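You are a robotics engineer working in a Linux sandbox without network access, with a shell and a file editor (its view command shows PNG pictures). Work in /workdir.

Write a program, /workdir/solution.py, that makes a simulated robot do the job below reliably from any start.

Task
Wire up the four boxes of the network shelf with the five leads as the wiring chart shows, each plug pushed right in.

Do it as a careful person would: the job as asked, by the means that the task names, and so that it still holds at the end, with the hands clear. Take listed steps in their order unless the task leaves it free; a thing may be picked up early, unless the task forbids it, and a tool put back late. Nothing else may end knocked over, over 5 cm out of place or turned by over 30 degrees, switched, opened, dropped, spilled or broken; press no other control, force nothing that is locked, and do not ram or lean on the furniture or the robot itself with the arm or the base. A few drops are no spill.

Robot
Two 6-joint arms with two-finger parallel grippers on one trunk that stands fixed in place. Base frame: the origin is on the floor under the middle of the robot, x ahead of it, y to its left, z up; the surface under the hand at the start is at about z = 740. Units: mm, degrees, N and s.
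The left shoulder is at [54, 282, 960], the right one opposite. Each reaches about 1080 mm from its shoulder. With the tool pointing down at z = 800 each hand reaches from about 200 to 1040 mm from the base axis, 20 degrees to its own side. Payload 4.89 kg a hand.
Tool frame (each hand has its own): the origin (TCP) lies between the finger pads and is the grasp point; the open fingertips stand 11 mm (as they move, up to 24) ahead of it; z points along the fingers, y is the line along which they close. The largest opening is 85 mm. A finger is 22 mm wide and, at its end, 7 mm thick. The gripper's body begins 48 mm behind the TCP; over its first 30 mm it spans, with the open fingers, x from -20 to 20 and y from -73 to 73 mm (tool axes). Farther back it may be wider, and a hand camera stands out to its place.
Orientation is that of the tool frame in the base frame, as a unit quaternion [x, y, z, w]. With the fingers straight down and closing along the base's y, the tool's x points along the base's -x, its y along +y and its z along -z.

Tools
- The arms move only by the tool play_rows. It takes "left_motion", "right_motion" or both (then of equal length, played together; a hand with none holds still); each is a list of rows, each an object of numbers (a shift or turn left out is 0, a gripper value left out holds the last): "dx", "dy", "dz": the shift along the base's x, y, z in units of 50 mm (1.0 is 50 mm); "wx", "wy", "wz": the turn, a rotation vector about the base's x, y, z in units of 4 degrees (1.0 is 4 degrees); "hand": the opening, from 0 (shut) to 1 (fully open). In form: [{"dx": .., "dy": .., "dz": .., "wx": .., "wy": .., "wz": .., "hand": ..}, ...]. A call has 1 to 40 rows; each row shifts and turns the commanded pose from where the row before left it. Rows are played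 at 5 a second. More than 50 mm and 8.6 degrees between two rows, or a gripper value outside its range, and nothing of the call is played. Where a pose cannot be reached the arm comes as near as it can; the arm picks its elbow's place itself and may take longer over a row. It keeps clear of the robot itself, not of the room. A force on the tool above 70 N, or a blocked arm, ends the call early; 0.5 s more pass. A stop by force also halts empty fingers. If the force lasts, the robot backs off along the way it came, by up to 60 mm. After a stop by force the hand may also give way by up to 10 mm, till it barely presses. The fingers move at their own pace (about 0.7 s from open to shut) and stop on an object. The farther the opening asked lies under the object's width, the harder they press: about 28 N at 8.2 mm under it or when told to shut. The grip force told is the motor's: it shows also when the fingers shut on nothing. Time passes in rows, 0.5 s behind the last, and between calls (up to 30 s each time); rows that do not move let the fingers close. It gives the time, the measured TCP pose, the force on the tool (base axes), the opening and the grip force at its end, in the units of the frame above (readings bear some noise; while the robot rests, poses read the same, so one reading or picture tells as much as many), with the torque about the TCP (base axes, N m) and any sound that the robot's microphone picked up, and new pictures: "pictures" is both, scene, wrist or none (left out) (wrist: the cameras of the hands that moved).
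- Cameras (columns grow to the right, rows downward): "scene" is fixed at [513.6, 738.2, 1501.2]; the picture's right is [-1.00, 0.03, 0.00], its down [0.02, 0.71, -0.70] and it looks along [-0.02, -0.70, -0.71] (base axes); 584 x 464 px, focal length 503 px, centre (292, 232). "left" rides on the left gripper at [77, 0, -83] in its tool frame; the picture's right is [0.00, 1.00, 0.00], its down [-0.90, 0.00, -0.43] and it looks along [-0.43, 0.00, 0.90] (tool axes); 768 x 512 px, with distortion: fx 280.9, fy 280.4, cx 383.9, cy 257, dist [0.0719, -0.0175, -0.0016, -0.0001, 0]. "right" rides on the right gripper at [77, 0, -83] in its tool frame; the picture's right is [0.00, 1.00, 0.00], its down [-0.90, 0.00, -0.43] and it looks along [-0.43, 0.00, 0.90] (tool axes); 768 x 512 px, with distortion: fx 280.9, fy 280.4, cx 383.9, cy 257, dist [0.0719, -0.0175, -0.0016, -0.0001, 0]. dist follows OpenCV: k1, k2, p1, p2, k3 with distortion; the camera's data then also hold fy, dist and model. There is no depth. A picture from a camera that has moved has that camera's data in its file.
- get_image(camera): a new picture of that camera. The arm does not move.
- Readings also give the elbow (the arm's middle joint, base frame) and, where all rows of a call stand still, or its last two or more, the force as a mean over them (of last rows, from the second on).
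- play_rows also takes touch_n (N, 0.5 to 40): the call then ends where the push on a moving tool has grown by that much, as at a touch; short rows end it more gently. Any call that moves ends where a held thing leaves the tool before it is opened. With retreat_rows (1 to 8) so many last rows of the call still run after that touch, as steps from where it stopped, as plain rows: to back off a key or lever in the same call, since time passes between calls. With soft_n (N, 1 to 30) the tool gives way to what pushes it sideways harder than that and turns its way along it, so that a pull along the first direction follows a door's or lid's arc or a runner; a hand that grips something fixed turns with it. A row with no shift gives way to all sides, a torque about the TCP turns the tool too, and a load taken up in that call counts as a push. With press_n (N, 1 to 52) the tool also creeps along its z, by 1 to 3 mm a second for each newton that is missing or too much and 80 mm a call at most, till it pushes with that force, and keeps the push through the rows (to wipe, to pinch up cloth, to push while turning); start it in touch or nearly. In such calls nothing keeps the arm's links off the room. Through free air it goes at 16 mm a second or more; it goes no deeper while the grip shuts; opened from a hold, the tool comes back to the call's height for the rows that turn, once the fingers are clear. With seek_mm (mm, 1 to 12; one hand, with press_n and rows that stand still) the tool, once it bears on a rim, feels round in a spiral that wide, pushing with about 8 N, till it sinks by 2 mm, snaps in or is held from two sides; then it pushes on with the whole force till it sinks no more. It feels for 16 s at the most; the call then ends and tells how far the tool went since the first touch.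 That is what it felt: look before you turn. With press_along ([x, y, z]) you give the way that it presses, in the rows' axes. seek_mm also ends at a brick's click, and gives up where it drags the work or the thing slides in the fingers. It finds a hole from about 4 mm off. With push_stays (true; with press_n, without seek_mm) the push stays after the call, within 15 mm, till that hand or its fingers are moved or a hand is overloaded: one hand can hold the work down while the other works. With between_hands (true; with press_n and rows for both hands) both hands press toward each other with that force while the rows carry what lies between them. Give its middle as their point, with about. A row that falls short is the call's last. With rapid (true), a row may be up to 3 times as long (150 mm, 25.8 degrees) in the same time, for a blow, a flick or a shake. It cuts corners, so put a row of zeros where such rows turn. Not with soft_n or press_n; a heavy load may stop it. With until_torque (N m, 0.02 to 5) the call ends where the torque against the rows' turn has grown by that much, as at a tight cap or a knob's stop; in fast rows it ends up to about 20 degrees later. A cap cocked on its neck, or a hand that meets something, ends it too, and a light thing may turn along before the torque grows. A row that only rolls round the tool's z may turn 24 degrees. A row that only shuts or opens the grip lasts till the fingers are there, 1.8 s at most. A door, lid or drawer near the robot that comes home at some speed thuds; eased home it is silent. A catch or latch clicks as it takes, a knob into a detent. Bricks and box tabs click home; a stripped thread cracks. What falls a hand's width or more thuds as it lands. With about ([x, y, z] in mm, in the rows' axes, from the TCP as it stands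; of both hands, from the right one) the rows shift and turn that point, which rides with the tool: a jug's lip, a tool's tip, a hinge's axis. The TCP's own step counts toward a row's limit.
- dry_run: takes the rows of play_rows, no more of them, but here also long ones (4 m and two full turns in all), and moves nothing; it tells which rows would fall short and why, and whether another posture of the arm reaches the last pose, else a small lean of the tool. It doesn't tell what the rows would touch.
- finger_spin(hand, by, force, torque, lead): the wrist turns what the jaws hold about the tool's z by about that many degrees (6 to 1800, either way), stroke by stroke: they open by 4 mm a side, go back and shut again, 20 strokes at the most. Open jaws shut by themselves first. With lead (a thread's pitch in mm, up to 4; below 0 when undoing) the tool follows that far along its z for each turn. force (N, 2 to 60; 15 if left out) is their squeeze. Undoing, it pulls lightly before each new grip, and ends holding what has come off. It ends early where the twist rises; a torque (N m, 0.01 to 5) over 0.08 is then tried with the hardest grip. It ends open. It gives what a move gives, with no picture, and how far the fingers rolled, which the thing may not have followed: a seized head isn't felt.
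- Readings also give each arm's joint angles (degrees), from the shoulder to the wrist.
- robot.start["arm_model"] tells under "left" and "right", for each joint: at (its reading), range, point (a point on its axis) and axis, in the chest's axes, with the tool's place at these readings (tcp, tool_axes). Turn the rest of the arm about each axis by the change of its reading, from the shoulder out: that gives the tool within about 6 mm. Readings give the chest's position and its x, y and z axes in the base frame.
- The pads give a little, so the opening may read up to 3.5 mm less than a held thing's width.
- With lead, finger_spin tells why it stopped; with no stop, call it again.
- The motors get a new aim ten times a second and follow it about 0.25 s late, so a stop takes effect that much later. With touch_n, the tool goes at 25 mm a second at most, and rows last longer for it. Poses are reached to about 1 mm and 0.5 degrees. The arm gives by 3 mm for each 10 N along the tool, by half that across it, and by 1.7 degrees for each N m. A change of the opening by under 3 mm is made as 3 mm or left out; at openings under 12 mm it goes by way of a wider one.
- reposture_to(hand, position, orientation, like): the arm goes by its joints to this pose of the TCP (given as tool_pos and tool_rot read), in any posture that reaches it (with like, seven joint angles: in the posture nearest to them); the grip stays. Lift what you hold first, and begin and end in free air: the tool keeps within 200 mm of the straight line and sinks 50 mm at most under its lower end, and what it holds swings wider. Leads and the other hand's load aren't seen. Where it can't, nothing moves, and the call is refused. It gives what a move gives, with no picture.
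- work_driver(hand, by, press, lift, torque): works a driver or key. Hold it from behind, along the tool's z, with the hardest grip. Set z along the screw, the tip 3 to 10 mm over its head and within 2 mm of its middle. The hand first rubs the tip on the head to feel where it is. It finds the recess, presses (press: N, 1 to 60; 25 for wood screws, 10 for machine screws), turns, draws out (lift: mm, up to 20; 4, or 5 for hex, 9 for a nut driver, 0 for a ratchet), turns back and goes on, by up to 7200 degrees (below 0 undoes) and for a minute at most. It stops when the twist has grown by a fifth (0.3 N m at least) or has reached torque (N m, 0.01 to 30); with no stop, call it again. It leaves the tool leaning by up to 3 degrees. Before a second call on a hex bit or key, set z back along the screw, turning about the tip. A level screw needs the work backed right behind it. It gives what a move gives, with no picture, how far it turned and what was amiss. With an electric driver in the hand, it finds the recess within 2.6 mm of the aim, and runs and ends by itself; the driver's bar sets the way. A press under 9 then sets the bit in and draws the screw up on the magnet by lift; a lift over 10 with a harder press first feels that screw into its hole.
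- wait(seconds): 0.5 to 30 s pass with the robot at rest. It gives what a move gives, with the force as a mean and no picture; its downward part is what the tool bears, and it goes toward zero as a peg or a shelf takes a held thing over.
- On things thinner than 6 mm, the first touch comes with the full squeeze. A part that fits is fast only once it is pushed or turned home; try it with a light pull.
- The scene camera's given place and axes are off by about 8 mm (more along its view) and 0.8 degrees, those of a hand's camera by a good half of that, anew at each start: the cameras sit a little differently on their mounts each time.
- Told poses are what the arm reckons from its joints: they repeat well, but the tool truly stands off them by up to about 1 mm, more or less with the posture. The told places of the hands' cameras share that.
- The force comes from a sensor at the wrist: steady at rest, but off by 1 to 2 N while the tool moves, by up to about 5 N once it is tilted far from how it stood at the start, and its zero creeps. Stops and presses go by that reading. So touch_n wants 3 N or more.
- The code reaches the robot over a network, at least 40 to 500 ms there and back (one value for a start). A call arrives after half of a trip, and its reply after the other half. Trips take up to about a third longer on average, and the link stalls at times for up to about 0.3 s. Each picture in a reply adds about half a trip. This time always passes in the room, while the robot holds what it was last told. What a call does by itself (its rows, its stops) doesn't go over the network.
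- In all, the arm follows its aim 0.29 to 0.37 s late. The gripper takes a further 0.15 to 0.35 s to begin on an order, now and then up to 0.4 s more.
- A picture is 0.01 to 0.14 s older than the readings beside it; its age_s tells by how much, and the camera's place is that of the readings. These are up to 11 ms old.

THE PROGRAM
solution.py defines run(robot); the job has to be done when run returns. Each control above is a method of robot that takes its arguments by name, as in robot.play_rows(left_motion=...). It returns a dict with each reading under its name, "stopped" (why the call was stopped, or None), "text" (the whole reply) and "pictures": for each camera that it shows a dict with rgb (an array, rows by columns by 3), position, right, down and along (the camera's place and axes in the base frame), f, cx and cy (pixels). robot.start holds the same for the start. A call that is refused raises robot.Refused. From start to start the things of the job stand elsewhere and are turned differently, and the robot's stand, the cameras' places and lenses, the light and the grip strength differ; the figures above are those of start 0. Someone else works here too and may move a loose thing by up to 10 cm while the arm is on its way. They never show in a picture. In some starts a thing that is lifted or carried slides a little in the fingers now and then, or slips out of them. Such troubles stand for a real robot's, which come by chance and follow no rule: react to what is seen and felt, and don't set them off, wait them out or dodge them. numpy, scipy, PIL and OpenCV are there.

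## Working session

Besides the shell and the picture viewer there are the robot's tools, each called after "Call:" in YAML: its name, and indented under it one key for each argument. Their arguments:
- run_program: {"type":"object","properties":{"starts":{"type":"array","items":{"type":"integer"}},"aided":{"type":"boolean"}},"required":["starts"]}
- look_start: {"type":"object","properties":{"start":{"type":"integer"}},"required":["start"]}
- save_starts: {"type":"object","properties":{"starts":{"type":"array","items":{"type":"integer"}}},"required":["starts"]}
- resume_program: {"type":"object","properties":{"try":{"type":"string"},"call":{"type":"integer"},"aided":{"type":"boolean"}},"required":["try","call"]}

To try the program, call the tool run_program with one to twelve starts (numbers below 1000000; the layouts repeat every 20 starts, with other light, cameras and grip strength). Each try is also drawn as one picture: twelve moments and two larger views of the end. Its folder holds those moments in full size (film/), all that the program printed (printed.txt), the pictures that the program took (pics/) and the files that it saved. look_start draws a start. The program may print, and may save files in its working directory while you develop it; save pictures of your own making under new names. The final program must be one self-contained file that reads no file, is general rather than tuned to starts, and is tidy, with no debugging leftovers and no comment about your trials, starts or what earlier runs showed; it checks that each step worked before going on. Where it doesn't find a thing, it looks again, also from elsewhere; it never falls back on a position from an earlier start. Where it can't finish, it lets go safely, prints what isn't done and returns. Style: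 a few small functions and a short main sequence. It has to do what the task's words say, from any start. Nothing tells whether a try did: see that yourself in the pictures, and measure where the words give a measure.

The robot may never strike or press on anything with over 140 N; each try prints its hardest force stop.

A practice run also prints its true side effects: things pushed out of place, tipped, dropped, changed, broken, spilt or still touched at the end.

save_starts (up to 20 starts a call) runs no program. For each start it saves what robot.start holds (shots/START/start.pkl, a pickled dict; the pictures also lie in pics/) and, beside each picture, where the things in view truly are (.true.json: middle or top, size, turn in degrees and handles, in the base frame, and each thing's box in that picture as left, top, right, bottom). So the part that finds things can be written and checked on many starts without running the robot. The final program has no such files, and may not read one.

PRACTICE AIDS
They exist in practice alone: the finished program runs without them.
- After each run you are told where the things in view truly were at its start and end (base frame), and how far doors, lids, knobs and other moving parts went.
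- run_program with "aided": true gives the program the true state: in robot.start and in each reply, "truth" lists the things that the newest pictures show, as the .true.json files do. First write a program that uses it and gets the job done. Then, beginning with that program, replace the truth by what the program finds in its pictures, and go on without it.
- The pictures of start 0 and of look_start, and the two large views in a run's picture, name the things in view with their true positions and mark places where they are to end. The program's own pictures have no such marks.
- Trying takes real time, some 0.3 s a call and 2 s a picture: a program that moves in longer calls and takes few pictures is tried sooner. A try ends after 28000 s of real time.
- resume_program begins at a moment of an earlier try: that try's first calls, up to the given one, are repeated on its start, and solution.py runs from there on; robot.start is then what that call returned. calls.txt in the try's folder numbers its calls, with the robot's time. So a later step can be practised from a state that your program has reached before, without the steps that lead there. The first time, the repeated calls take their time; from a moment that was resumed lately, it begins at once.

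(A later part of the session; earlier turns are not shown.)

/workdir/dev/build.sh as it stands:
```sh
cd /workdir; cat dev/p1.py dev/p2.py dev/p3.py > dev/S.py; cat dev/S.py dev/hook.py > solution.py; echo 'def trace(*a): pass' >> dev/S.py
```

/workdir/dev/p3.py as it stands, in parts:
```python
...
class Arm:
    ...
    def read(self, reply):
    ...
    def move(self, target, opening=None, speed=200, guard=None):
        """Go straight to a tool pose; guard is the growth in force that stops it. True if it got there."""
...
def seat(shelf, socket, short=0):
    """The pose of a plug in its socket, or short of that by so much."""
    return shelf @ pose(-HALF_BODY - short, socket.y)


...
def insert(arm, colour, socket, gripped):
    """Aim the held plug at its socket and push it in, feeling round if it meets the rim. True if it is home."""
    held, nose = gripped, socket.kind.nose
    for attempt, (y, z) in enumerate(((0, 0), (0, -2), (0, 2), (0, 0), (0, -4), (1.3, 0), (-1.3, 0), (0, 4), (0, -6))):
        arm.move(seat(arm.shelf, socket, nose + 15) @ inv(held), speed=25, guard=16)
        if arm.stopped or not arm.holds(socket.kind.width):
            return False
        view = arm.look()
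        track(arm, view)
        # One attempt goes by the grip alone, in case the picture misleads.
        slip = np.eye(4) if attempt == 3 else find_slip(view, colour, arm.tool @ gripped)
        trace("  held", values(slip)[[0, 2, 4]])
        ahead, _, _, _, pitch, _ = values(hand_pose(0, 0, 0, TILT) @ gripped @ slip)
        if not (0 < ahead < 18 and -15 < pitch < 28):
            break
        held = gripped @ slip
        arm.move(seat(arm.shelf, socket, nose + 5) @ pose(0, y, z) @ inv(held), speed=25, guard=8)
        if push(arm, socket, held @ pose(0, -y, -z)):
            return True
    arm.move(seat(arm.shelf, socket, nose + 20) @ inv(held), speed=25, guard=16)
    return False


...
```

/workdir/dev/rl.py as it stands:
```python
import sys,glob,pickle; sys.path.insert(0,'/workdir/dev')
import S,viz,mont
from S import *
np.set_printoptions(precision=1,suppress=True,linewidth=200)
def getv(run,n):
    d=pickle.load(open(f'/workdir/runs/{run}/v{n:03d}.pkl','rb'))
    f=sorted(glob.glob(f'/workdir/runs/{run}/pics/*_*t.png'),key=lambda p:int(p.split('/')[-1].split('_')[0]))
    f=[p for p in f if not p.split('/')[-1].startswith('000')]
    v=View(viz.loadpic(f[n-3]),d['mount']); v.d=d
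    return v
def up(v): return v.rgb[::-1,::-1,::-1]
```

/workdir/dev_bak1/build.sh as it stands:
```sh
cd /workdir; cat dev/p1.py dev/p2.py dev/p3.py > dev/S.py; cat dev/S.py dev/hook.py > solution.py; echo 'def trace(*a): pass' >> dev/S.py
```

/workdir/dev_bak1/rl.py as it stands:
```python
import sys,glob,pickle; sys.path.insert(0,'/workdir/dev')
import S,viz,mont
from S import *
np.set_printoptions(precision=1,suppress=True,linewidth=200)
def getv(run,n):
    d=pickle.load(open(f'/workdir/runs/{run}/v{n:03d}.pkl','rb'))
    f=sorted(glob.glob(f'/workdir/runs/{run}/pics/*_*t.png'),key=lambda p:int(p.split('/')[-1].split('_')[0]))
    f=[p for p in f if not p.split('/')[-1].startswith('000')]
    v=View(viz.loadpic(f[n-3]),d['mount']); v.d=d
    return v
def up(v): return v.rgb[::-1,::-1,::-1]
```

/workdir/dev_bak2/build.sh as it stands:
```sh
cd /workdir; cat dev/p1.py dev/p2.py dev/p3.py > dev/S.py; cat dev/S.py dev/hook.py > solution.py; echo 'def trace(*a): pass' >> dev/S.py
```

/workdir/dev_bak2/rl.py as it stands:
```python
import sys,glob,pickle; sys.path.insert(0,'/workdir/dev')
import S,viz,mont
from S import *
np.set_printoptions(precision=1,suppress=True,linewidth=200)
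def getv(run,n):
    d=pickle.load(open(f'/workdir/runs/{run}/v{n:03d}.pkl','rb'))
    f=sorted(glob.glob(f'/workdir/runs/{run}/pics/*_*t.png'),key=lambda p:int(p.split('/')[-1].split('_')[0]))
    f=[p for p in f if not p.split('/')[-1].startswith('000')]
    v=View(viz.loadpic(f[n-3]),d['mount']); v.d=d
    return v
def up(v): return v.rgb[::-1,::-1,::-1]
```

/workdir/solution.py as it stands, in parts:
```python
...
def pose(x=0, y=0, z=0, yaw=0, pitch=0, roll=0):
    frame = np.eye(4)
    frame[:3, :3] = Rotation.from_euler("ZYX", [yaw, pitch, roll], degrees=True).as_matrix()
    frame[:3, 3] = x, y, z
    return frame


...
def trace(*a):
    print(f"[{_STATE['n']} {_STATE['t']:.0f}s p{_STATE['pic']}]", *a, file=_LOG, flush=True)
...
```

View /workdir/runs/014_start23/film.png

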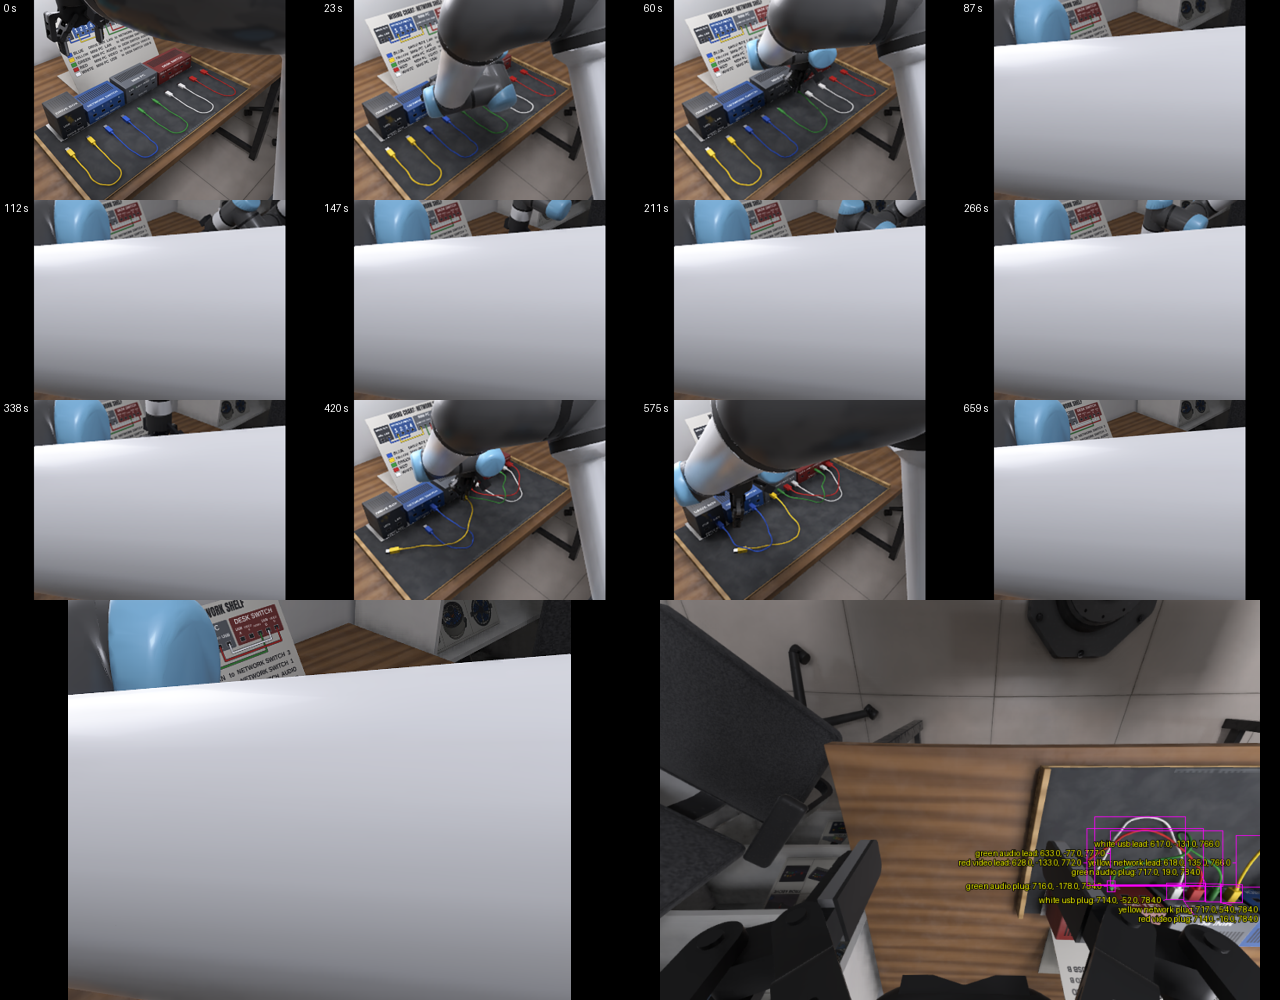

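```bash
cd /workdir && cat tmp/m.py; ls runs/014_start23/pics | tail -40 | tr '\n' ' '; tail -32 runs/014_start23/log.txt | cut -c1-200
```

```text
import sys; sys.path.insert(0,'/workdir/dev')
from rl import *
# usage: m.py cols scale run:n,n,n ...
cols=int(sys.argv[1]); sc=float(sys.argv[2]); ims=[]
for a in sys.argv[3:]:
    run,ns=a.split(':')
    for n in ns.split(','):
        crop=n.endswith('c'); n=int(n.rstrip('c'))
        im=np.ascontiguousarray(up(getv(run,n)))
        if crop: im=cv2.resize(im[120:376,192:576],None,fx=2,fy=2,interpolation=cv2.INTER_CUBIC)
        im=cv2.resize(im,None,fx=sc,fy=sc,interpolation=cv2.INTER_AREA)
        cv2.putText(im,f'{run[4:]} {n}',(5,15),0,.5,(0,255,255)); ims.append(im)
mont.mont(ims,cols,'tmp/a.png')
295_left.json 295_left.png 303_left.json 303_left.png 307_left.json 307_left.png 311_left.json 311_left.png 315_left.json 315_left.png 327_left.json 327_left.png 330_left.json 330_left.png 333_left.json 333_left.png 337_left.json 337_left.png 344_left.json 344_left.png 349_left.json 349_left.png 359_left.json 359_left.png 361_left.json 361_left.png 364_left.json 364_left.png 367_left.json 367_left.png 370_left.json 370_left.png 374_left.json 374_left.png 378_right.json 378_right.png 380_right.json 380_right.png 383_right.json 383_right.png [273 548s p62]   push 12 [-5.3 -0.2 -1.8  0.   0.1  0.1] [ 3.3  0.4 -1.4] 14.9 
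[274 550s p62]   push 20 [ 0.8 -0.2 -1.2  0.2  1.3  0.2] [-18.4   1.5  -1. ] 14.9 
[276 554s p62]   push 28 [ 8.3  0.1 -0.9  0.2  0.6  0.1] [-10.4   2.9  -6.8] 14.9 SNAP
[277 555s p62]   ok 14.9 None
[282 563s p63] survey yellow [-120.  242.   60.    0.] 0.76;
[282 563s p63] JOB left yellow 242 NETWORK SWITCH 1
[285 568s p64]   track [0.0, 0.0, 0.0, -0.0] 0
[288 572s p65]   track [4.27, 0.77, 0.0, -0.51] 4
[291 579s p66]   close [-125.2  241.   -29.9   60.2    0.     0. ] 0.73;
[294 586s p66]   grip 15.1 None [ 0.1 -0.2  0.4]
[298 596s p67]   track [-0.23, -0.13, -0.0, -0.11] 3
[298 596s p67]   held [-2.   0.8  7.5]
[300 600s p67]   push 12 [-6.3  0.1 -1.8 -0.1  0.8 -0.2] [ 4.8  0.8 -3.8] 14.9 
[301 602s p67]   push 20 [-6.1  0.1 -1.8 -0.1  0.6 -0.2] [-0.2  0.8 -5. ] 14.9 
[303 604s p68]   track [0.13, 0.22, -0.0, -0.06] 2
[303 604s p68]   held [-2.   0.3  2.5]
[305 610s p68]   push 12 [-3.9 -0.6  1.3  0.2  0.1  0.3] [0.2 1.5 0.2] 14.9 
[306 612s p68]   push 20 [ 0.7 -0.1  1.3 -0.1  0.5 -0.2] [ 1.1  0.4 -0.3] 14.9 SNAP
[306 612s p68]   ok 14.9 stopped in row 8 (left hand): the force on the tool changed by as much as was asked; the commanded pose now lies on the row's line, as far along as the tool got
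[312 620s p69]   track [0.37, -0.12, -0.0, 0.06] 3
[317 626s p71]   seated DRIVE BOX LAN 0.5 0.74 
[317 626s p71]   seated NETWORK SWITCH 3 -0.1 0.94 
[317 626s p71]   seated NETWORK SWITCH 1 -0.2 0.88 
[320 631s p72]   track [-0.15, 0.07, 0.0, 0.05] 4
[326 639s p74]   seated MINI PC LAN -0.6 0.85 
[326 639s p74]   seated MINI PC AUDIO -1.1 0.9 
[326 639s p74]   seated MINI PC VIDEO -0.2 0.93 
[326 639s p74]   seated MINI PC USB -0.2 0.89 
[330 649s p75]   track [3.33, 1.18, -0.0, -0.33] 2
[335 654s p77]   seated DESK SWITCH AUDIO 0.2 0.91 
[335 654s p77]   seated DESK SWITCH VIDEO B 1.4 0.94 
[335 654s p77]   seated DESK SWITCH USB B 0.5 0.95 
```

```bash
cd /workdir && cat dev/rl.py; python tmp/m.py 2 1 014_start23:63,69,71,74
```

```text
import sys,glob,pickle; sys.path.insert(0,'/workdir/dev')
import S,viz,mont
from S import *
np.set_printoptions(precision=1,suppress=True,linewidth=200)
def getv(run,n):
    d=pickle.load(open(f'/workdir/runs/{run}/v{n:03d}.pkl','rb'))
    f=sorted(glob.glob(f'/workdir/runs/{run}/pics/*_*t.png'),key=lambda p:int(p.split('/')[-1].split('_')[0]))
    f=[p for p in f if not p.split('/')[-1].startswith('000')]
    v=View(viz.loadpic(f[n-3]),d['mount']); v.d=d
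    return v
def up(v): return v.rgb[::-1,::-1,::-1]
```

View /workdir/tmp/a.png

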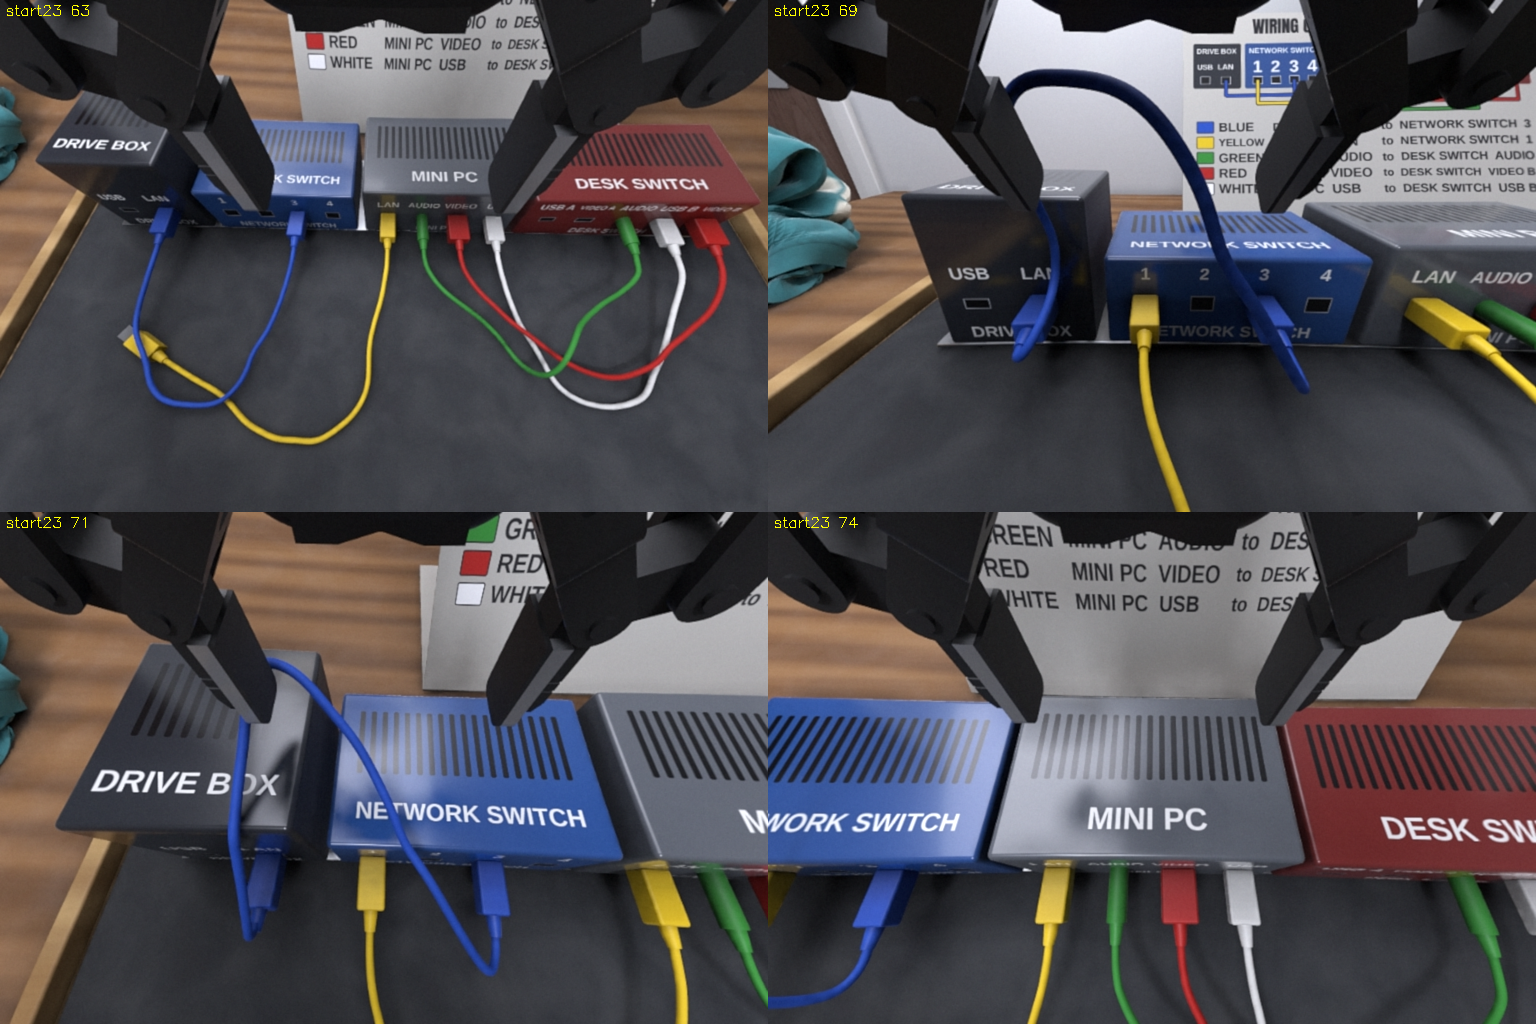

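```bash
cd /workdir && grep -n "held\|push\|JOB left blue\|track" runs/014_start23/log.txt | tail -42 | head -28 | cut -c1-130; grep -A12 "JOB left blue 178" runs/014_start20/log.txt | cut -c1-130; python tmp/m.py 3 0.66 014_start23:53c,59c,60c 014_start20:53c,54c 014_start24:53c
```

```text
68:[186 371s p45]   track [-0.35, 0.32, -0.0, -0.13] 4
69:[186 371s p45]   held [-0.6  0.2  1.5]
70:[188 376s p45]   push 12 [-1.4 -0.4 -0.5  0.1 -0.1 -0.1] [ 7.7 -0.6 -3.3] 14.9 
71:[189 378s p45]   push 20 [ 0.7 -0.3 -0.2 -0.1  0.9 -0. ] [-13.9  -1.4   0. ] 14.9 SNAP
75:[198 392s p47]   track [-0.15, -0.22, 0.0, 0.06] 6
78:[209 423s p49]   track [0.03, -0.15, 0.0, -0.06] 3
79:[209 423s p49]   held [-0.2  0.1  1. ]
80:[211 428s p49]   push 12 [-3.3 -0.3 -0.5  0.2 -0.   0.5] [ 0.   0.5 -2.1] 14.9 
81:[212 430s p49]   push 20 [ 0.9 -0.3 -0.  -0.   0.7 -0. ] [ 0.3  1.5 -0.6] 14.9 SNAP
84:[217 437s p50] JOB left blue 179 DRIVE BOX LAN
85:[220 443s p51]   track [0.62, 0.49, 0.0, 0.05] 5
88:[231 466s p53]   track [-0.52, 0.05, -0.0, 0.02] 2
89:[231 466s p53]   held [ -2.5   1.  -16. ]
93:[241 488s p54] JOB left blue 156 DRIVE BOX LAN
94:[244 493s p55]   track [0.52, -0.12, 0.0, -0.03] 5
99:[259 525s p59]   track [-0.55, 0.06, -0.0, 0.0] 3
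100:[259 525s p59]   held [-1.   0.3 -5.5]
101:[261 529s p59]   push 12 [-10.7  -0.1   0.6  -0.1   0.   -0.2] [0.8 0.2 1.4] 15.1 
102:[263 531s p60]   track [-0.34, 0.05, -0.0, -0.09] 3
103:[263 531s p60]   held [-1.   0.1 -2. ]
104:[265 535s p60]   push 12 [-9.4 -0.5  0.3  0.2  0.4  0.1] [ 0.5  0.7 -0.7] 15.1 
105:[267 537s p61]   track [0.15, 0.18, -0.0, 0.1] 2
106:[267 537s p61]   held [-1.   0.2 -2.5]
107:[269 541s p61]   push 12 [-11.9   0.6   0.4  -0.1   0.2   0.2] [ 0.   0.4 -0.1] 14.9 
108:[271 543s p62]   track [0.1, -0.37, 0.0, -0.23] 3
109:[271 543s p62]   held [0. 0. 0.]
110:[273 548s p62]   push 12 [-5.3 -0.2 -1.8  0.   0.1  0.1] [ 3.3  0.4 -1.4] 14.9 
111:[274 550s p62]   push 20 [ 0.8 -0.2 -1.2  0.2  1.3  0.2] [-18.4   1.5  -1. ] 14.9 
[218 436s p50] JOB left blue 178 DRIVE BOX LAN
[221 441s p51]   track [-0.33, -0.38, -0.0, -0.01] 4
[225 449s p52]   close [-64.5 178.  -29.9  -0.8   0.    0. ] 0.89;
[228 455s p52]   grip 15.1 None [-0.   0.5 -0.1]
[232 464s p53]   track [-0.04, 0.13, -0.0, 0.0] 1
[232 464s p53]   held [ 1.   0.2 -2.5]
[234 468s p53]   push 12 [-10.3  -0.1   0.6  -0.1   0.   -0.2] [-1.  -0.1  2.6] 15.1 
[236 470s p54]   track [0.26, 0.28, -0.0, 0.06] 2
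[236 470s p54]   held [0.8 0.1 0.5]
[238 475s p54]   push 12 [-3.8 -0.6  0.9  0.2  0.3 -0.2] [-1.8  0.3  2.3] 15.1 
[239 477s p54]   push 20 [ 0.9 -0.1  1.1 -0.1  0.5 -0.2] [-0.5 -0.2  1. ] 15.1 SNAP
[239 477s p54]   ok 15.1 stopped in row 8 (left hand): the force on the tool changed by as much as was asked; the commanded pose n
[244 484s p55] survey yellow [-73. 292.  56.   0.] 0.90;
```

View /workdir/tmp/a.png

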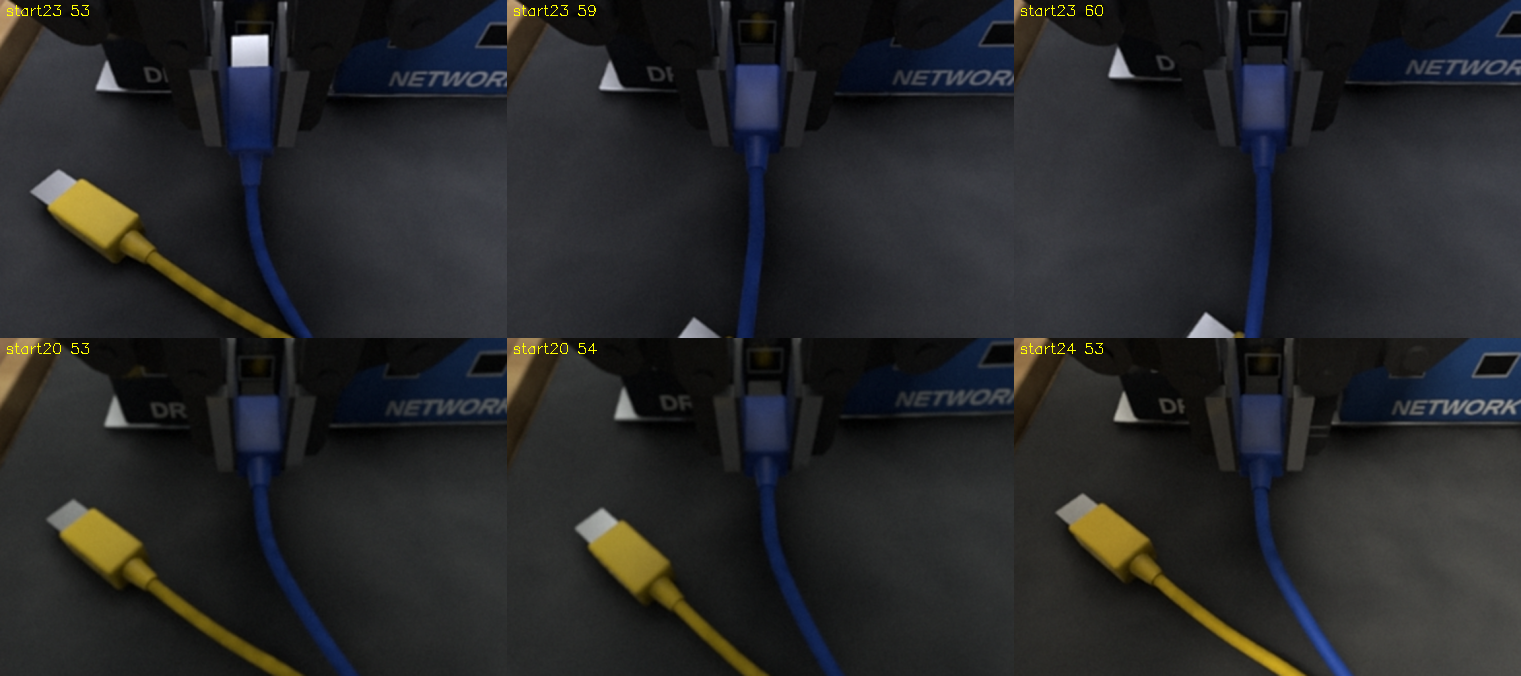

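```bash
cd /workdir && python - <<'E'
s=open('dev/p3.py').read()
s=s.replace("arm.move(seat(arm.shelf, socket, nose + 15) @ inv(held), speed=25, guard=16)","arm.move(seat(arm.shelf, socket, nose + 19) @ inv(held), speed=25, guard=16)")
s=s.replace("((0, 0), (0, -2), (0, 2), (0, 0), (0, -4), (1.3, 0), (-1.3, 0), (0, 4), (0, -6))","((0, 0), (0, 1.5), (0, -1.5), (0, 0), (0, -3.5), (1.3, 0), (-1.3, 0), (0, 3.5), (0, -5.5))")
open('dev/p3.py','w').write(s)
E
cat > dev/faults.py <<'E'
_F = {"push": 0, "conn": 0}
_push, _connect, _insert = push, connect, insert
def _seed(arm):
    if "r" not in _F:
        _F["r"] = np.random.default_rng(int(arm.robot.start["pictures"]["scene"]["rgb"].sum()) + 1)
        _F["short"] = set(_F["r"].choice(10, 2, replace=False) + 1)
        _F["shift"] = _F["r"].integers(2, 10)
        _F["late"] = _F["r"].random() < 0.5
def _shift(arm):
    a = _F["r"].uniform(0, 2 * np.pi); d = _F["r"].uniform(15, 90)
    dx = -abs(d * np.cos(a)) if _F["late"] else d * np.cos(a)
    trace("FAULT shelf", round(dx), round(d * np.sin(a)))
    for a_ in _F["arms"]:
        if a_.shelf is not None:
            a_.shelf = a_.shelf @ pose(dx, d * np.sin(a))
_wire = wire_up
def wire_up(arms, wiring, done):
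    _F["arms"] = arms
    return _wire(arms, wiring, done)
def connect(arm, *a):
    _seed(arm); _F["conn"] += 1
    r = _connect(arm, *a)
    if _F["conn"] == _F["shift"] and not _F["late"]:
        _shift(arm)
    return r
def insert(arm, *a):
    if _F["conn"] == _F["shift"] and _F["late"]:
        _F["shift"] = -1
        _shift(arm)
    return _insert(arm, *a)
def push(arm, socket, held):
    if _F["conn"] in _F["short"]:
        _F["short"].discard(_F["conn"])
        trace("FAULT short", socket.name)
        arm.move(seat(arm.shelf, socket, 3.5) @ inv(held), speed=10, guard=9)
        return True
    return _push(arm, socket, held)
E
sh dev/build.sh; cat dev/faults.py >> solution.py; python -c "import solution"; rm -f log.txt
```

```text
(no output)
```

Call:
run_program:
  starts: [1,2,3,4]
  aided: true

```text
start 1: the program ran to its end; ended at 884 s after 469 calls; force stops 0; side effects: none; picture: runs/015_start1/film.png
truly, at the start (base frame, mm): blue network lead middle [404.0, 121.0, 750.0]; blue network plug middle [511.0, 156.0, 754.0], turned -91.0 degrees; blue network plug middle [510.0, 84.0, 754.0], turned -91.0 degrees; yellow network lead middle [406.0, 261.0, 750.0]; yellow network plug middle [512.0, 296.0, 754.0], turned -91.0 degrees; yellow network plug middle [511.0, 224.0, 754.0], turned -91.0 degrees; green audio lead middle [403.0, -19.0, 750.0]; green audio plug middle [509.0, 16.0, 753.0], turned -91.0 degrees; green audio plug middle [508.0, -56.0, 753.0], turned -91.0 degrees; red video lead middle [399.0, -298.0, 750.0]; red video plug middle [503.0, -264.0, 753.0], turned -91.0 degrees; red video plug middle [502.0, -336.0, 753.0], turned -91.0 degrees; white usb lead middle [401.0, -159.0, 750.0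]; white usb plug middle [505.0, -124.0, 752.0], turned -91.0 degrees; white usb plug middle [504.0, -196.0, 752.0], turned -91.0 degrees; wiring chart middle [852.0, 56.0, 873.0], turned -96.0 degrees
truly, at the end (base frame, mm): blue network lead middle [460.0, 160.0, 765.0]; blue network plug middle [562.0, 222.0, 784.0], turned -91.0 degrees; blue network plug middle [561.0, 94.0, 784.0], turned -91.0 degrees; yellow network lead middle [462.0, 83.0, 767.0]; yellow network plug middle [562.0, 162.0, 784.0], turned -90.0 degrees; yellow network plug middle [560.0, 3.0, 784.0], turned -91.0 degrees; green audio lead middle [498.0, -148.0, 780.0]; green audio plug middle [560.0, -32.0, 784.0], turned -90.0 degrees; green audio plug middle [558.0, -230.0, 784.0], turned -91.0 degrees; red video lead middle [481.0, -182.0, 782.0]; red video plug middle [554.0, -300.0, 784.0], turned -94.0 degrees; red video plug middle [558.0, -67.0, 784.0], turned -90.0 degrees; white usb lead middle [460.0, -184.0, 766.0]; white usb plug middle [557.0, -103.0, 784.0], turned -91.0 degrees; white usb plug middle [556.0, -265.0, 784.0], turned -91.0 degrees; teal t-shirt middle [708.0, 573.0, 784.0], its own corners (two of the hem, then the upper outer ends) [[700.0, 667.0, 743.0], [727.0, 563.0, 742.0], [579.0, 654.0, 752.0], [767.0, 642.0, 741.0]], the middle of its top edge [676.0, 463.0, 744.0], 12% lying open
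All ten plugs are home.

start 2: the program ran to its end; ended at 768 s after 456 calls; force stops 0; side effects: none; picture: runs/015_start2/film.png
truly, at the start (base frame, mm): blue network lead middle [552.0, 125.0, 750.0]; blue network plug middle [659.0, 159.0, 754.0], turned -91.0 degrees; blue network plug middle [658.0, 87.0, 754.0], turned -91.0 degrees; yellow network lead middle [554.0, 265.0, 750.0]; yellow network plug middle [661.0, 299.0, 754.0], turned -91.0 degrees; yellow network plug middle [660.0, 227.0, 754.0], turned -91.0 degrees; green audio lead middle [550.0, -16.0, 750.0]; green audio plug middle [657.0, 19.0, 753.0], turned -91.0 degrees; green audio plug middle [656.0, -53.0, 753.0], turned -91.0 degrees; red video lead middle [546.0, -295.0, 750.0]; red video plug middle [651.0, -261.0, 753.0], turned -91.0 degrees; red video plug middle [650.0, -333.0, 753.0], turned -91.0 degrees; white usb lead middle [548.0, -156.0, 750.0]; white usb plug middle [653.0, -121.0, 752.0], turned -91.0 degrees; white usb plug middle [652.0, -193.0, 752.0], turned -91.0 degrees; black project board middle [647.0, -17.0, 751.0], turned -91.0 degrees
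truly, at the end (base frame, mm): blue network lead middle [609.0, 159.0, 766.0]; blue network plug middle [712.0, 225.0, 784.0], turned -91.0 degrees; blue network plug middle [710.0, 97.0, 784.0], turned -91.0 degrees; yellow network lead middle [611.0, 88.0, 768.0]; yellow network plug middle [711.0, 165.0, 784.0], turned -91.0 degrees; yellow network plug middle [709.0, 6.0, 784.0], turned -91.0 degrees; green audio lead middle [626.0, -125.0, 777.0]; green audio plug middle [708.0, -226.0, 784.0], turned -91.0 degrees; green audio plug middle [710.0, -29.0, 784.0], turned -90.0 degrees; red video lead middle [631.0, -179.0, 773.0]; red video plug middle [704.0, -297.0, 784.0], turned -91.0 degrees; red video plug middle [706.0, -64.0, 783.0], turned -90.0 degrees; white usb lead middle [611.0, -182.0, 763.0]; white usb plug middle [706.0, -100.0, 784.0], turned -91.0 degrees; white usb plug middle [705.0, -261.0, 784.0], turned -91.0 degrees
All ten plugs are home.

start 3: the program ran to its end; ended at 674 s after 395 calls; force stops 0; side effects: none; picture: runs/015_start3/film.png
truly, at the start (base frame, mm): blue network lead middle [554.0, 170.0, 750.0]; blue network plug middle [659.0, 206.0, 754.0], turned -90.0 degrees; blue network plug middle [659.0, 134.0, 754.0], turned -90.0 degrees; yellow network lead middle [554.0, 310.0, 750.0]; yellow network plug middle [659.0, 346.0, 754.0], turned -90.0 degrees; yellow network plug middle [659.0, 274.0, 754.0], turned -90.0 degrees; green audio lead middle [554.0, 29.0, 750.0]; green audio plug middle [660.0, 66.0, 753.0], turned -90.0 degrees; green audio plug middle [660.0, -6.0, 753.0], turned -90.0 degrees; red video lead middle [554.0, -250.0, 750.0]; red video plug middle [657.0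, -214.0, 753.0], turned -90.0 degrees; red video plug middle [657.0, -286.0, 753.0], turned -90.0 degrees; white usb lead middle [554.0, -111.0, 750.0]; white usb plug middle [657.0, -74.0, 752.0], turned -90.0 degrees; white usb plug middle [657.0, -146.0, 752.0], turned -90.0 degrees; network shelf middle [775.0, 30.0, 798.0], turned -90.0 degrees
truly, at the end (base frame, mm): blue network lead middle [601.0, 204.0, 766.0]; blue network plug middle [701.0, 271.0, 784.0], turned -89.0 degrees; blue network plug middle [704.0, 143.0, 784.0], turned -89.0 degrees; yellow network lead middle [623.0, 160.0, 790.0]; yellow network plug middle [705.0, 53.0, 784.0], turned -92.0 degrees; yellow network plug middle [703.0, 211.0, 784.0], turned -89.0 degrees; green audio lead middle [626.0, -81.0, 777.0]; green audio plug middle [711.0, -181.0, 784.0], turned -89.0 degrees; green audio plug middle [707.0, 17.0, 784.0], turned -88.0 degrees; red video lead middle [623.0, -137.0, 772.0]; red video plug middle [705.0, -18.0, 784.0], turned -88.0 degrees; white usb lead middle [612.0, -133.0, 766.0]; white usb plug middle [706.0, -54.0, 784.0], turned -89.0 degrees; white usb plug middle [710.0, -216.0, 784.0], turned -89.0 degrees
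All ten plugs are home.

start 4: the program ran to its end; ended at 1311 s after 727 calls; force stops 0; side effects: none; picture: runs/015_start4/film.png
truly, at the start (base frame, mm): blue network lead middle [454.0, 20.0, 750.0]; blue network plug middle [559.0, 56.0, 754.0], turned -90.0 degrees; blue network plug middle [559.0, -16.0, 754.0], turned -90.0 degrees; yellow network lead middle [454.0, 160.0, 750.0]; yellow network plug middle [559.0, 196.0, 754.0], turned -90.0 degrees; yellow network plug middle [559.0, 124.0, 754.0], turned -90.0 degrees; green audio lead middle [454.0, -120.0, 750.0]; green audio plug middle [560.0, -84.0, 753.0], turned -90.0 degrees; green audio plug middle [560.0, -156.0, 753.0], turned -90.0 degrees; red video lead middle [454.0, -400.0, 750.0]; red video plug middle [558.0, -364.0, 753.0], turned -90.0 degrees; red video plug middle [558.0, -436.0, 753.0], turned -90.0 degrees; white usb lead middle [454.0, -260.0, 750.0]; white usb plug middle [558.0, -224.0, 752.0], turned -90.0 degrees; white usb plug middle [558.0, -296.0, 752.0], turned -90.0 degrees; network shelf middle [675.0, -120.0, 798.0], turned -90.0 degrees
truly, at the end (base frame, mm): blue network lead middle [512.0, 52.0, 766.0]; blue network plug middle [612.0, 122.0, 784.0], turned -89.0 degrees; blue network plug middle [615.0, -6.0, 784.0], turned -89.0 degrees; yellow network lead middle [516.0, -19.0, 768.0]; yellow network plug middle [614.0, 62.0, 784.0], turned -89.0 degrees; yellow network plug middle [617.0, -97.0, 784.0], turned -89.0 degrees; green audio lead middle [539.0, -232.0, 778.0]; green audio plug middle [622.0, -330.0, 784.0], turned -89.0 degrees; green audio plug middle [618.0, -132.0, 784.0], turned -88.0 degrees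; red video lead middle [535.0, -286.0, 768.0]; red video plug middle [616.0, -167.0, 784.0], turned -89.0 degrees; red video plug middle [621.0, -401.0, 784.0], turned -89.0 degrees; white usb lead middle [540.0, -281.0, 769.0]; white usb plug middle [620.0, -364.0, 784.0], turned -90.0 degrees; white usb plug middle [617.0, -203.0, 784.0], turned -89.0 degrees; teal t-shirt middle [757.0, 474.0, 784.0], its own corners (two of the hem, then the upper outer ends) [[749.0, 567.0, 743.0], [776.0, 463.0, 742.0], [629.0, 554.0, 752.0], [817.0, 542.0, 741.0]], the middle of its top edge [726.0, 363.0, 744.0], 12% lying open
All ten plugs are home.
```

```bash
cd /workdir && python dev/short.py 015 | cut -c1-520; grep -h "seated" runs/015_start1/log.txt | cut -c1-90; grep -h "seated" runs/015_start3/log.txt | cut -c1-90
```

```text
== 015_start1
c59 p22 r green -36: at(-62,-35,-30 y0 p0 r0 0.91) grip10.8 FAULT shelf -27 34 notrack [-0 0.4 -6] a4 notrack [0.4 0.1 -1.5] a6 notrack [-0 0.1 -1.5] a6 notrack [0 0 0] a6 notrack [0.2 0.1 -1.5] a5 notrack [-0 0.1 -1.5] a6 notrack [-0 0.1 -1.5] a6 notrack [-0 0.1 -1.5] a6 notrack [0.2 0.1 -1] a6 FAILED 10.8 None PUT(-80,-12 r0)
c118 p34 l green -13: notrack notrack SHELF LOST AGAIN
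c147 p46 r green 22: notrack notrack SHELF LOST AGAIN
c175 p58 r green 37: at(-104,21,-29 y17 p4 r-76 0.89) flat 0.85 at(-64,36,-30 y0 p0 r0 0.91) grip10.8 [-0.2 0 -0.5] a-4 b! ok
c201 p64 r white -104: at(-59,-103,-31 y0 p0 r0 0.94) grip16.0 [-3.6 0.1 0.5] FAULT short MINI PC USB ok
c267 p76 l blue 105: at(-63,105,-29 y0 p0 r0 0.92) grip15.2 [0.4 0.1 0.5] FAULT short NETWORK SWITCH 3 ok
c357 p92 r red -316: at(-64,-316,-30 y4 p0 r0 0.93) grip20.0 [0.2 0 0] a-4 b! ok REDO NETWORK SWITCH 3 grip15.2 [-0.2 0.1 0.5] a-7 b-4 c! seated MINI PC USB 2.5 0.4 FREE
c418 p106 r white -86: at(-30,-86,-25 y10 p-11 r65 0.83) flat 0.83 at(-25,-84,-31 y11 p0 r0 0.91) grip16.0 [-4.8 0.1 1] a-4 b! ok
== 015_start2
c82 p26 r white -104: at(-61,-103,-31 y0 p0 r0 0.92) grip15.9 [-3 0.2 1.5] FAULT short MINI PC USB ok
c171 p42 l blue 106: at(-64,104,-29 y0 p0 r0 0.91) grip15.1 FAULT shelf -55 -19 notrack [0.2 0.1 1] a4 notrack [-0.4 0.2 1.5] a5 notrack [-0.2 0.2 1.5] a5 notrack [0 0 0] a6 notrack [0.2 0.2 1.5] a6 notrack [-0 0.2 1.5] a6 notrack [-0.2 0.2 1.5] a5 notrack [-0.4 0.2 1.5] a6 notrack [-0.2 0.2 1.5] a6 FAILED 14.9 None PUT(-80,106 r0)
c229 p54 l blue 107: notrack notrack SHELF LOST
c255 p65 l blue 88: at(-136,86,-27 y0 p0 r3 0.94) flat 0.9 at(-135,87,-29 y0 p0 r0 0.92) grip15.1 [-0 0.1 1] a-4 b! ok
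c281 p71 l yellow 246: at(-64,244,-29 y0 p0 r0 0.86) grip14.9 [0.4 0.1 1] FAULT short MINI PC LAN ok
c324 p79 l yellow 302: at(-65,301,-29 y58 p0 r0 0.91) grip14.9 [-0.2 0.1 0.5] a-3 b! ok notrack notrack SHELF LOST REDO MINI PC LAN grip15.1 [-2 0 -0.5] a-5 b! seated MINI PC USB 2.0 0.52 FREE
c405 p102 r white -85: at(-24,-84,-25 y9 p-11 r77 0.81) flat 0.8 at(-20,-83,-31 y11 p0 r0 0.89) grip15.9 [-4.4 0.2 2] a-4 b! ok
== 015_start3
c126 p34 r white -177: at(-60,-175,-31 y-1 p0 r0 0.92) grip16.4 [-3.6 0.3 2.5] a-4 b! ok FAULT shelf -48 38
c149 p38 l yellow 208: notrack notrack SHELF LOST
c175 p49 l yellow 246: at(-64,244,-27 y0 p-3 r5 0.91) flat 0.89 at(-63,244,-29 y0 p0 r0 0.87) grip15.3 [0.4 0.2 1.5] a-3 b! ok
c202 p55 r green 39: notrack notrack SHELF LOST
c228 p66 r green 39: at(-64,38,-30 y-4 p0 r-41 0.91) flat 0.89 at(-63,38,-30 y-3 p0 r0 0.93) grip10.8 [-0 0 -0.5] FAULT short DESK SWITCH AUDIO ok
c299 p80 l blue 178: at(-64,177,-29 y0 p0 r0 0.89) grip15.3 SNAG FAILED 15.3 stopped in row 3 (left PUT(-94,206 r0)
c321 p83 l blue 211: at(-111,212,-28 y24 p-2 r0 0.94) flat 0.92 at(-110,212,-29 y25 p0 r0 0.91) grip15.3 [0.8 0.1 1] a-4 b! ok REDO NETWORK SWITCH 1 grip15.3 ~pop [1 0.2 1.5] a-4 b! REDO DESK SWITCH AUDIO grip10.8 [-0.8 0.1 -1] a-5 b!
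== 015_start4
c82 p26 r white -104: at(-61,-102,-31 y0 p0 r0 0.93) grip16.0 FAULT shelf -8 -65 notrack [-3.4 0.1 1] a-0 b-0 c1 notrack [-3.6 0 -0.5] a3 b3 c3 notrack [-4 0.1 -1] a3 b3 c5 notrack [0 0 0] a5 notrack [-4.2 0.1 -1] a5 notrack [-4.4 0.1 -1] a5 notrack [-4.2 0.1 -1] a4 notrack [-4.6 0.1 -1] a4 notrack [-4.2 0.1 -1] a5 FAILED 16.0 None PUT(-80,-126 r0) AGAIN AGAIN
c158 p40 r white -110: notrack at(-90,-135,-32 y-29 p12 r1 0.90) flat 0.87 at(-65,-119,-31 y-3 p0 r0 0.92) grip0.0 z6.7 FAILED 0.0 None AGAIN
c181 p47 r white -118: notrack at(-68,-104,-30 y-1 p2 r-44 0.89) flat 0.86 at(-65,-104,-31 y-3 p0 r0 0.93) grip0.0 z6.6 FAILED 0.0 None AGAIN
c204 p54 r white -109: notrack at(-91,-122,-29 y-32 p1 r-48 0.84) flat 0.8 at(-66,-109,-31 y-7 p0 r0 0.86) B6 B7 DRAW OUT B8 B9
c236 p60 r white -110: notrack at(-91,-123,-28 y-33 p2 r-48 0.86) flat 0.81 at(-66,-109,-31 y-7 p0 r0 0.88) grip0.0 z6.7 FAILED 0.0 None
c257 p66 r red -173: at(-71,-185,-29 y-7 p-4 r4 0.94) flat 0.93 at(-70,-185,-30 y-7 p0 r0 0.95) grip19.9 [-0.2 0.2 -3.5] a-8 b-8 notrack [-0.6 0.2 -3.5] a-8 b-8 notrack [-0.2 0.2 -3.5] a-8 b-8 notrack [0 0 0] a-7 b-7 [-0.6 0.2 -3] a-8 b-8 notrack [-0.4 0.2 -3.5] a-8 b-8 notrack [-1 0.2 -3] a-8 b-8 notrack [-0.6 0.2 -3.5] a-8 b-8 notrack [-0.8 0.2 -3.5] a-8 b-8 FAILED 19.9 None PUT(-80,-172 r0) AGAIN
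c330 p81 r red -171: at(-80,-170,-30 y0 p-1 r7 0.94) flat 0.93 at(-79,-170,-30 y0 p0 r0 0.94) grip19.9 notrack [-0.4 0.1 1] a-8 b-8 [-0.8 0.1 1] a-8 b-8 notrack [-0 0.1 0.5] a-7 b-7 notrack [0 0 0] a-7 b-7 notrack [-0.2 0.1 0.5] a-7 b-7 notrack [-0.4 0.1 0.5] a-8 b-7 notrack [-0.8 0.1 1] a-8 b-8 [-0.6 0.1 1] a-8 b-8 notrack [-0.4 0.1 0.5] a-8 b-8 FAILED 19.9 None PUT(-80,-172 r0) AGAIN
c403 p96 r red -170: at(-80,-169,-30 y0 p-1 r7 0.94) flat 0.93 at(-80,-169,-30 y0 p0 r0 0.94) grip19.9 [-0.2 0.1 1] FAULT short MINI PC VIDEO ok AGAIN AGAIN
c432 p104 r white -125: notrack notrack SHELF LOST
c458 p115 r white -195: at(-91,-192,-27 y-34 p1 r-46 0.86) flat 0.76 grip16.0 z1.5 [-2 0.5 5] a-7 b-5 [-1.6 0.3 3] a-6 b! ok
c554 p133 l yellow 247: notrack notrack SHELF LOST
c580 p144 l yellow 248: at(-65,246,-28 y0 p-2 r7 0.90) flat 0.88 at(-65,246,-29 y0 p0 r0 0.86) grip15.2 [-0.6 0.1 -1] a-4 b! ok
c628 p154 l yellow 297: at(-67,297,-29 y58 p0 r0 0.92) grip15.2 [0.4 0.5 4.5] a-3 b! ok seated MINI PC VIDEO 2.0 0.0 FREE
c676 p167 r red -120: at(-27,-120,-29 y32 p-5 r10 0.94) flat 0.94 at(-27,-120,-30 y31 p0 r0 0.92) grip19.9 [-0 0.1 1] a-3 b! ok
[386 744s p98]   seated NETWORK SWITCH 3 6.3 0.94 
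[398 768s p99]   seated DRIVE BOX LAN -1.1 0.89 
[398 768s p99]   seated NETWORK SWITCH 1 0.0 0.83 
[408 783s p102]   seated MINI PC LAN -0.2 0.77 
[408 783s p102]   seated MINI PC AUDIO -0.7 0.91 
[408 783s p102]   seated MINI PC VIDEO -0.1 0.93 
[408 783s p102]   seated MINI PC USB 2.5 0.4 FREE
[416 794s p105]   seated DESK SWITCH AUDIO -0.6 0.91 
[416 794s p105]   seated DESK SWITCH VIDEO B 1.1 0.89 
[416 794s p105]   seated DESK SWITCH USB B -0.8 0.96 
[451 855s p114]   seated NETWORK SWITCH 3 0.1 0.94 
[451 855s p114]   seated DRIVE BOX LAN -1.5 0.89 
[451 855s p114]   seated NETWORK SWITCH 1 0.2 0.83 
[460 870s p117]   seated MINI PC LAN 0.1 0.79 
[460 870s p117]   seated MINI PC AUDIO -0.5 0.9 
[460 870s p117]   seated MINI PC VIDEO 0.2 0.93 
[460 870s p117]   seated MINI PC USB 0.1 0.9 
[468 880s p120]   seated DESK SWITCH AUDIO -0.0 0.9 
[468 880s p120]   seated DESK SWITCH VIDEO B 1.9 0.89 
[468 880s p120]   seated DESK SWITCH USB B -0.1 0.96 
[353 605s p91]   seated DRIVE BOX LAN -1.0 0.89 
[353 605s p91]   seated NETWORK SWITCH 3 0.4 0.94 
[353 605s p91]   seated NETWORK SWITCH 1 4.4 0.93 
[374 641s p95]   seated MINI PC LAN 0.8 0.85 
[374 641s p95]   seated MINI PC AUDIO -1.0 0.91 
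[374 641s p95]   seated MINI PC VIDEO -0.5 0.94 
[374 641s p95]   seated MINI PC USB -0.7 0.89 
[382 650s p98]   seated DESK SWITCH AUDIO 6.1 0.91 
[393 670s p99]   seated DESK SWITCH VIDEO B -0.4 0.95 
[393 670s p99]   seated DESK SWITCH USB B -0.7 0.94 
```

```bash
cd /workdir && python - <<'E'
import glob,re,collections,numpy as np
d=collections.defaultdict(list)
for run in sorted(glob.glob('runs/009*')+glob.glob('runs/010*')+glob.glob('runs/014*')):
    for l in open(run+'/log.txt'):
        m=re.search(r'seated (.*?) (-?\d+\.\d) (\d\.\d+)',l)
        if m: d[m[1]].append(float(m[2]))
for k,v in d.items(): print(f'{k:22s}',np.round(np.mean(v),2),np.round(np.std(v),2),sorted(v)[:2],sorted(v)[-4:])
E
python tmp/m.py 2 1 015_start1:105c,120c 014_start23:77c 014_start20:$(grep "seated DESK SWITCH VIDEO" runs/014_start20/log.txt | sed 's/.*p\([0-9]*\)\].*/\1/')c
```

```text
DRIVE BOX LAN          -0.88 0.53 [-1.5, -1.5] [-0.5, -0.4, -0.2, 0.5]
NETWORK SWITCH 3       0.36 0.28 [-0.1, -0.0] [0.6, 0.6, 0.8, 0.8]
NETWORK SWITCH 1       0.15 0.29 [-0.3, -0.3] [0.2, 0.4, 0.7, 0.7]
MINI PC LAN            -0.53 0.28 [-1.1, -0.9] [-0.3, -0.3, -0.2, -0.1]
MINI PC AUDIO          -1.11 0.32 [-1.7, -1.6] [-0.8, -0.8, -0.7, -0.6]
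MINI PC VIDEO          -0.48 0.29 [-1.0, -1.0] [-0.3, -0.2, -0.2, 0.0]
MINI PC USB            -0.41 0.35 [-1.1, -0.9] [-0.2, -0.0, -0.0, 0.2]
DESK SWITCH AUDIO      -0.17 0.46 [-1.3, -0.6] [0.2, 0.3, 0.5, 0.6]
DESK SWITCH VIDEO B    0.09 0.54 [-0.9, -0.6] [0.5, 0.6, 0.6, 1.4]
DESK SWITCH USB B      -0.36 0.49 [-1.2, -1.1] [0.1, 0.2, 0.4, 0.5]
```

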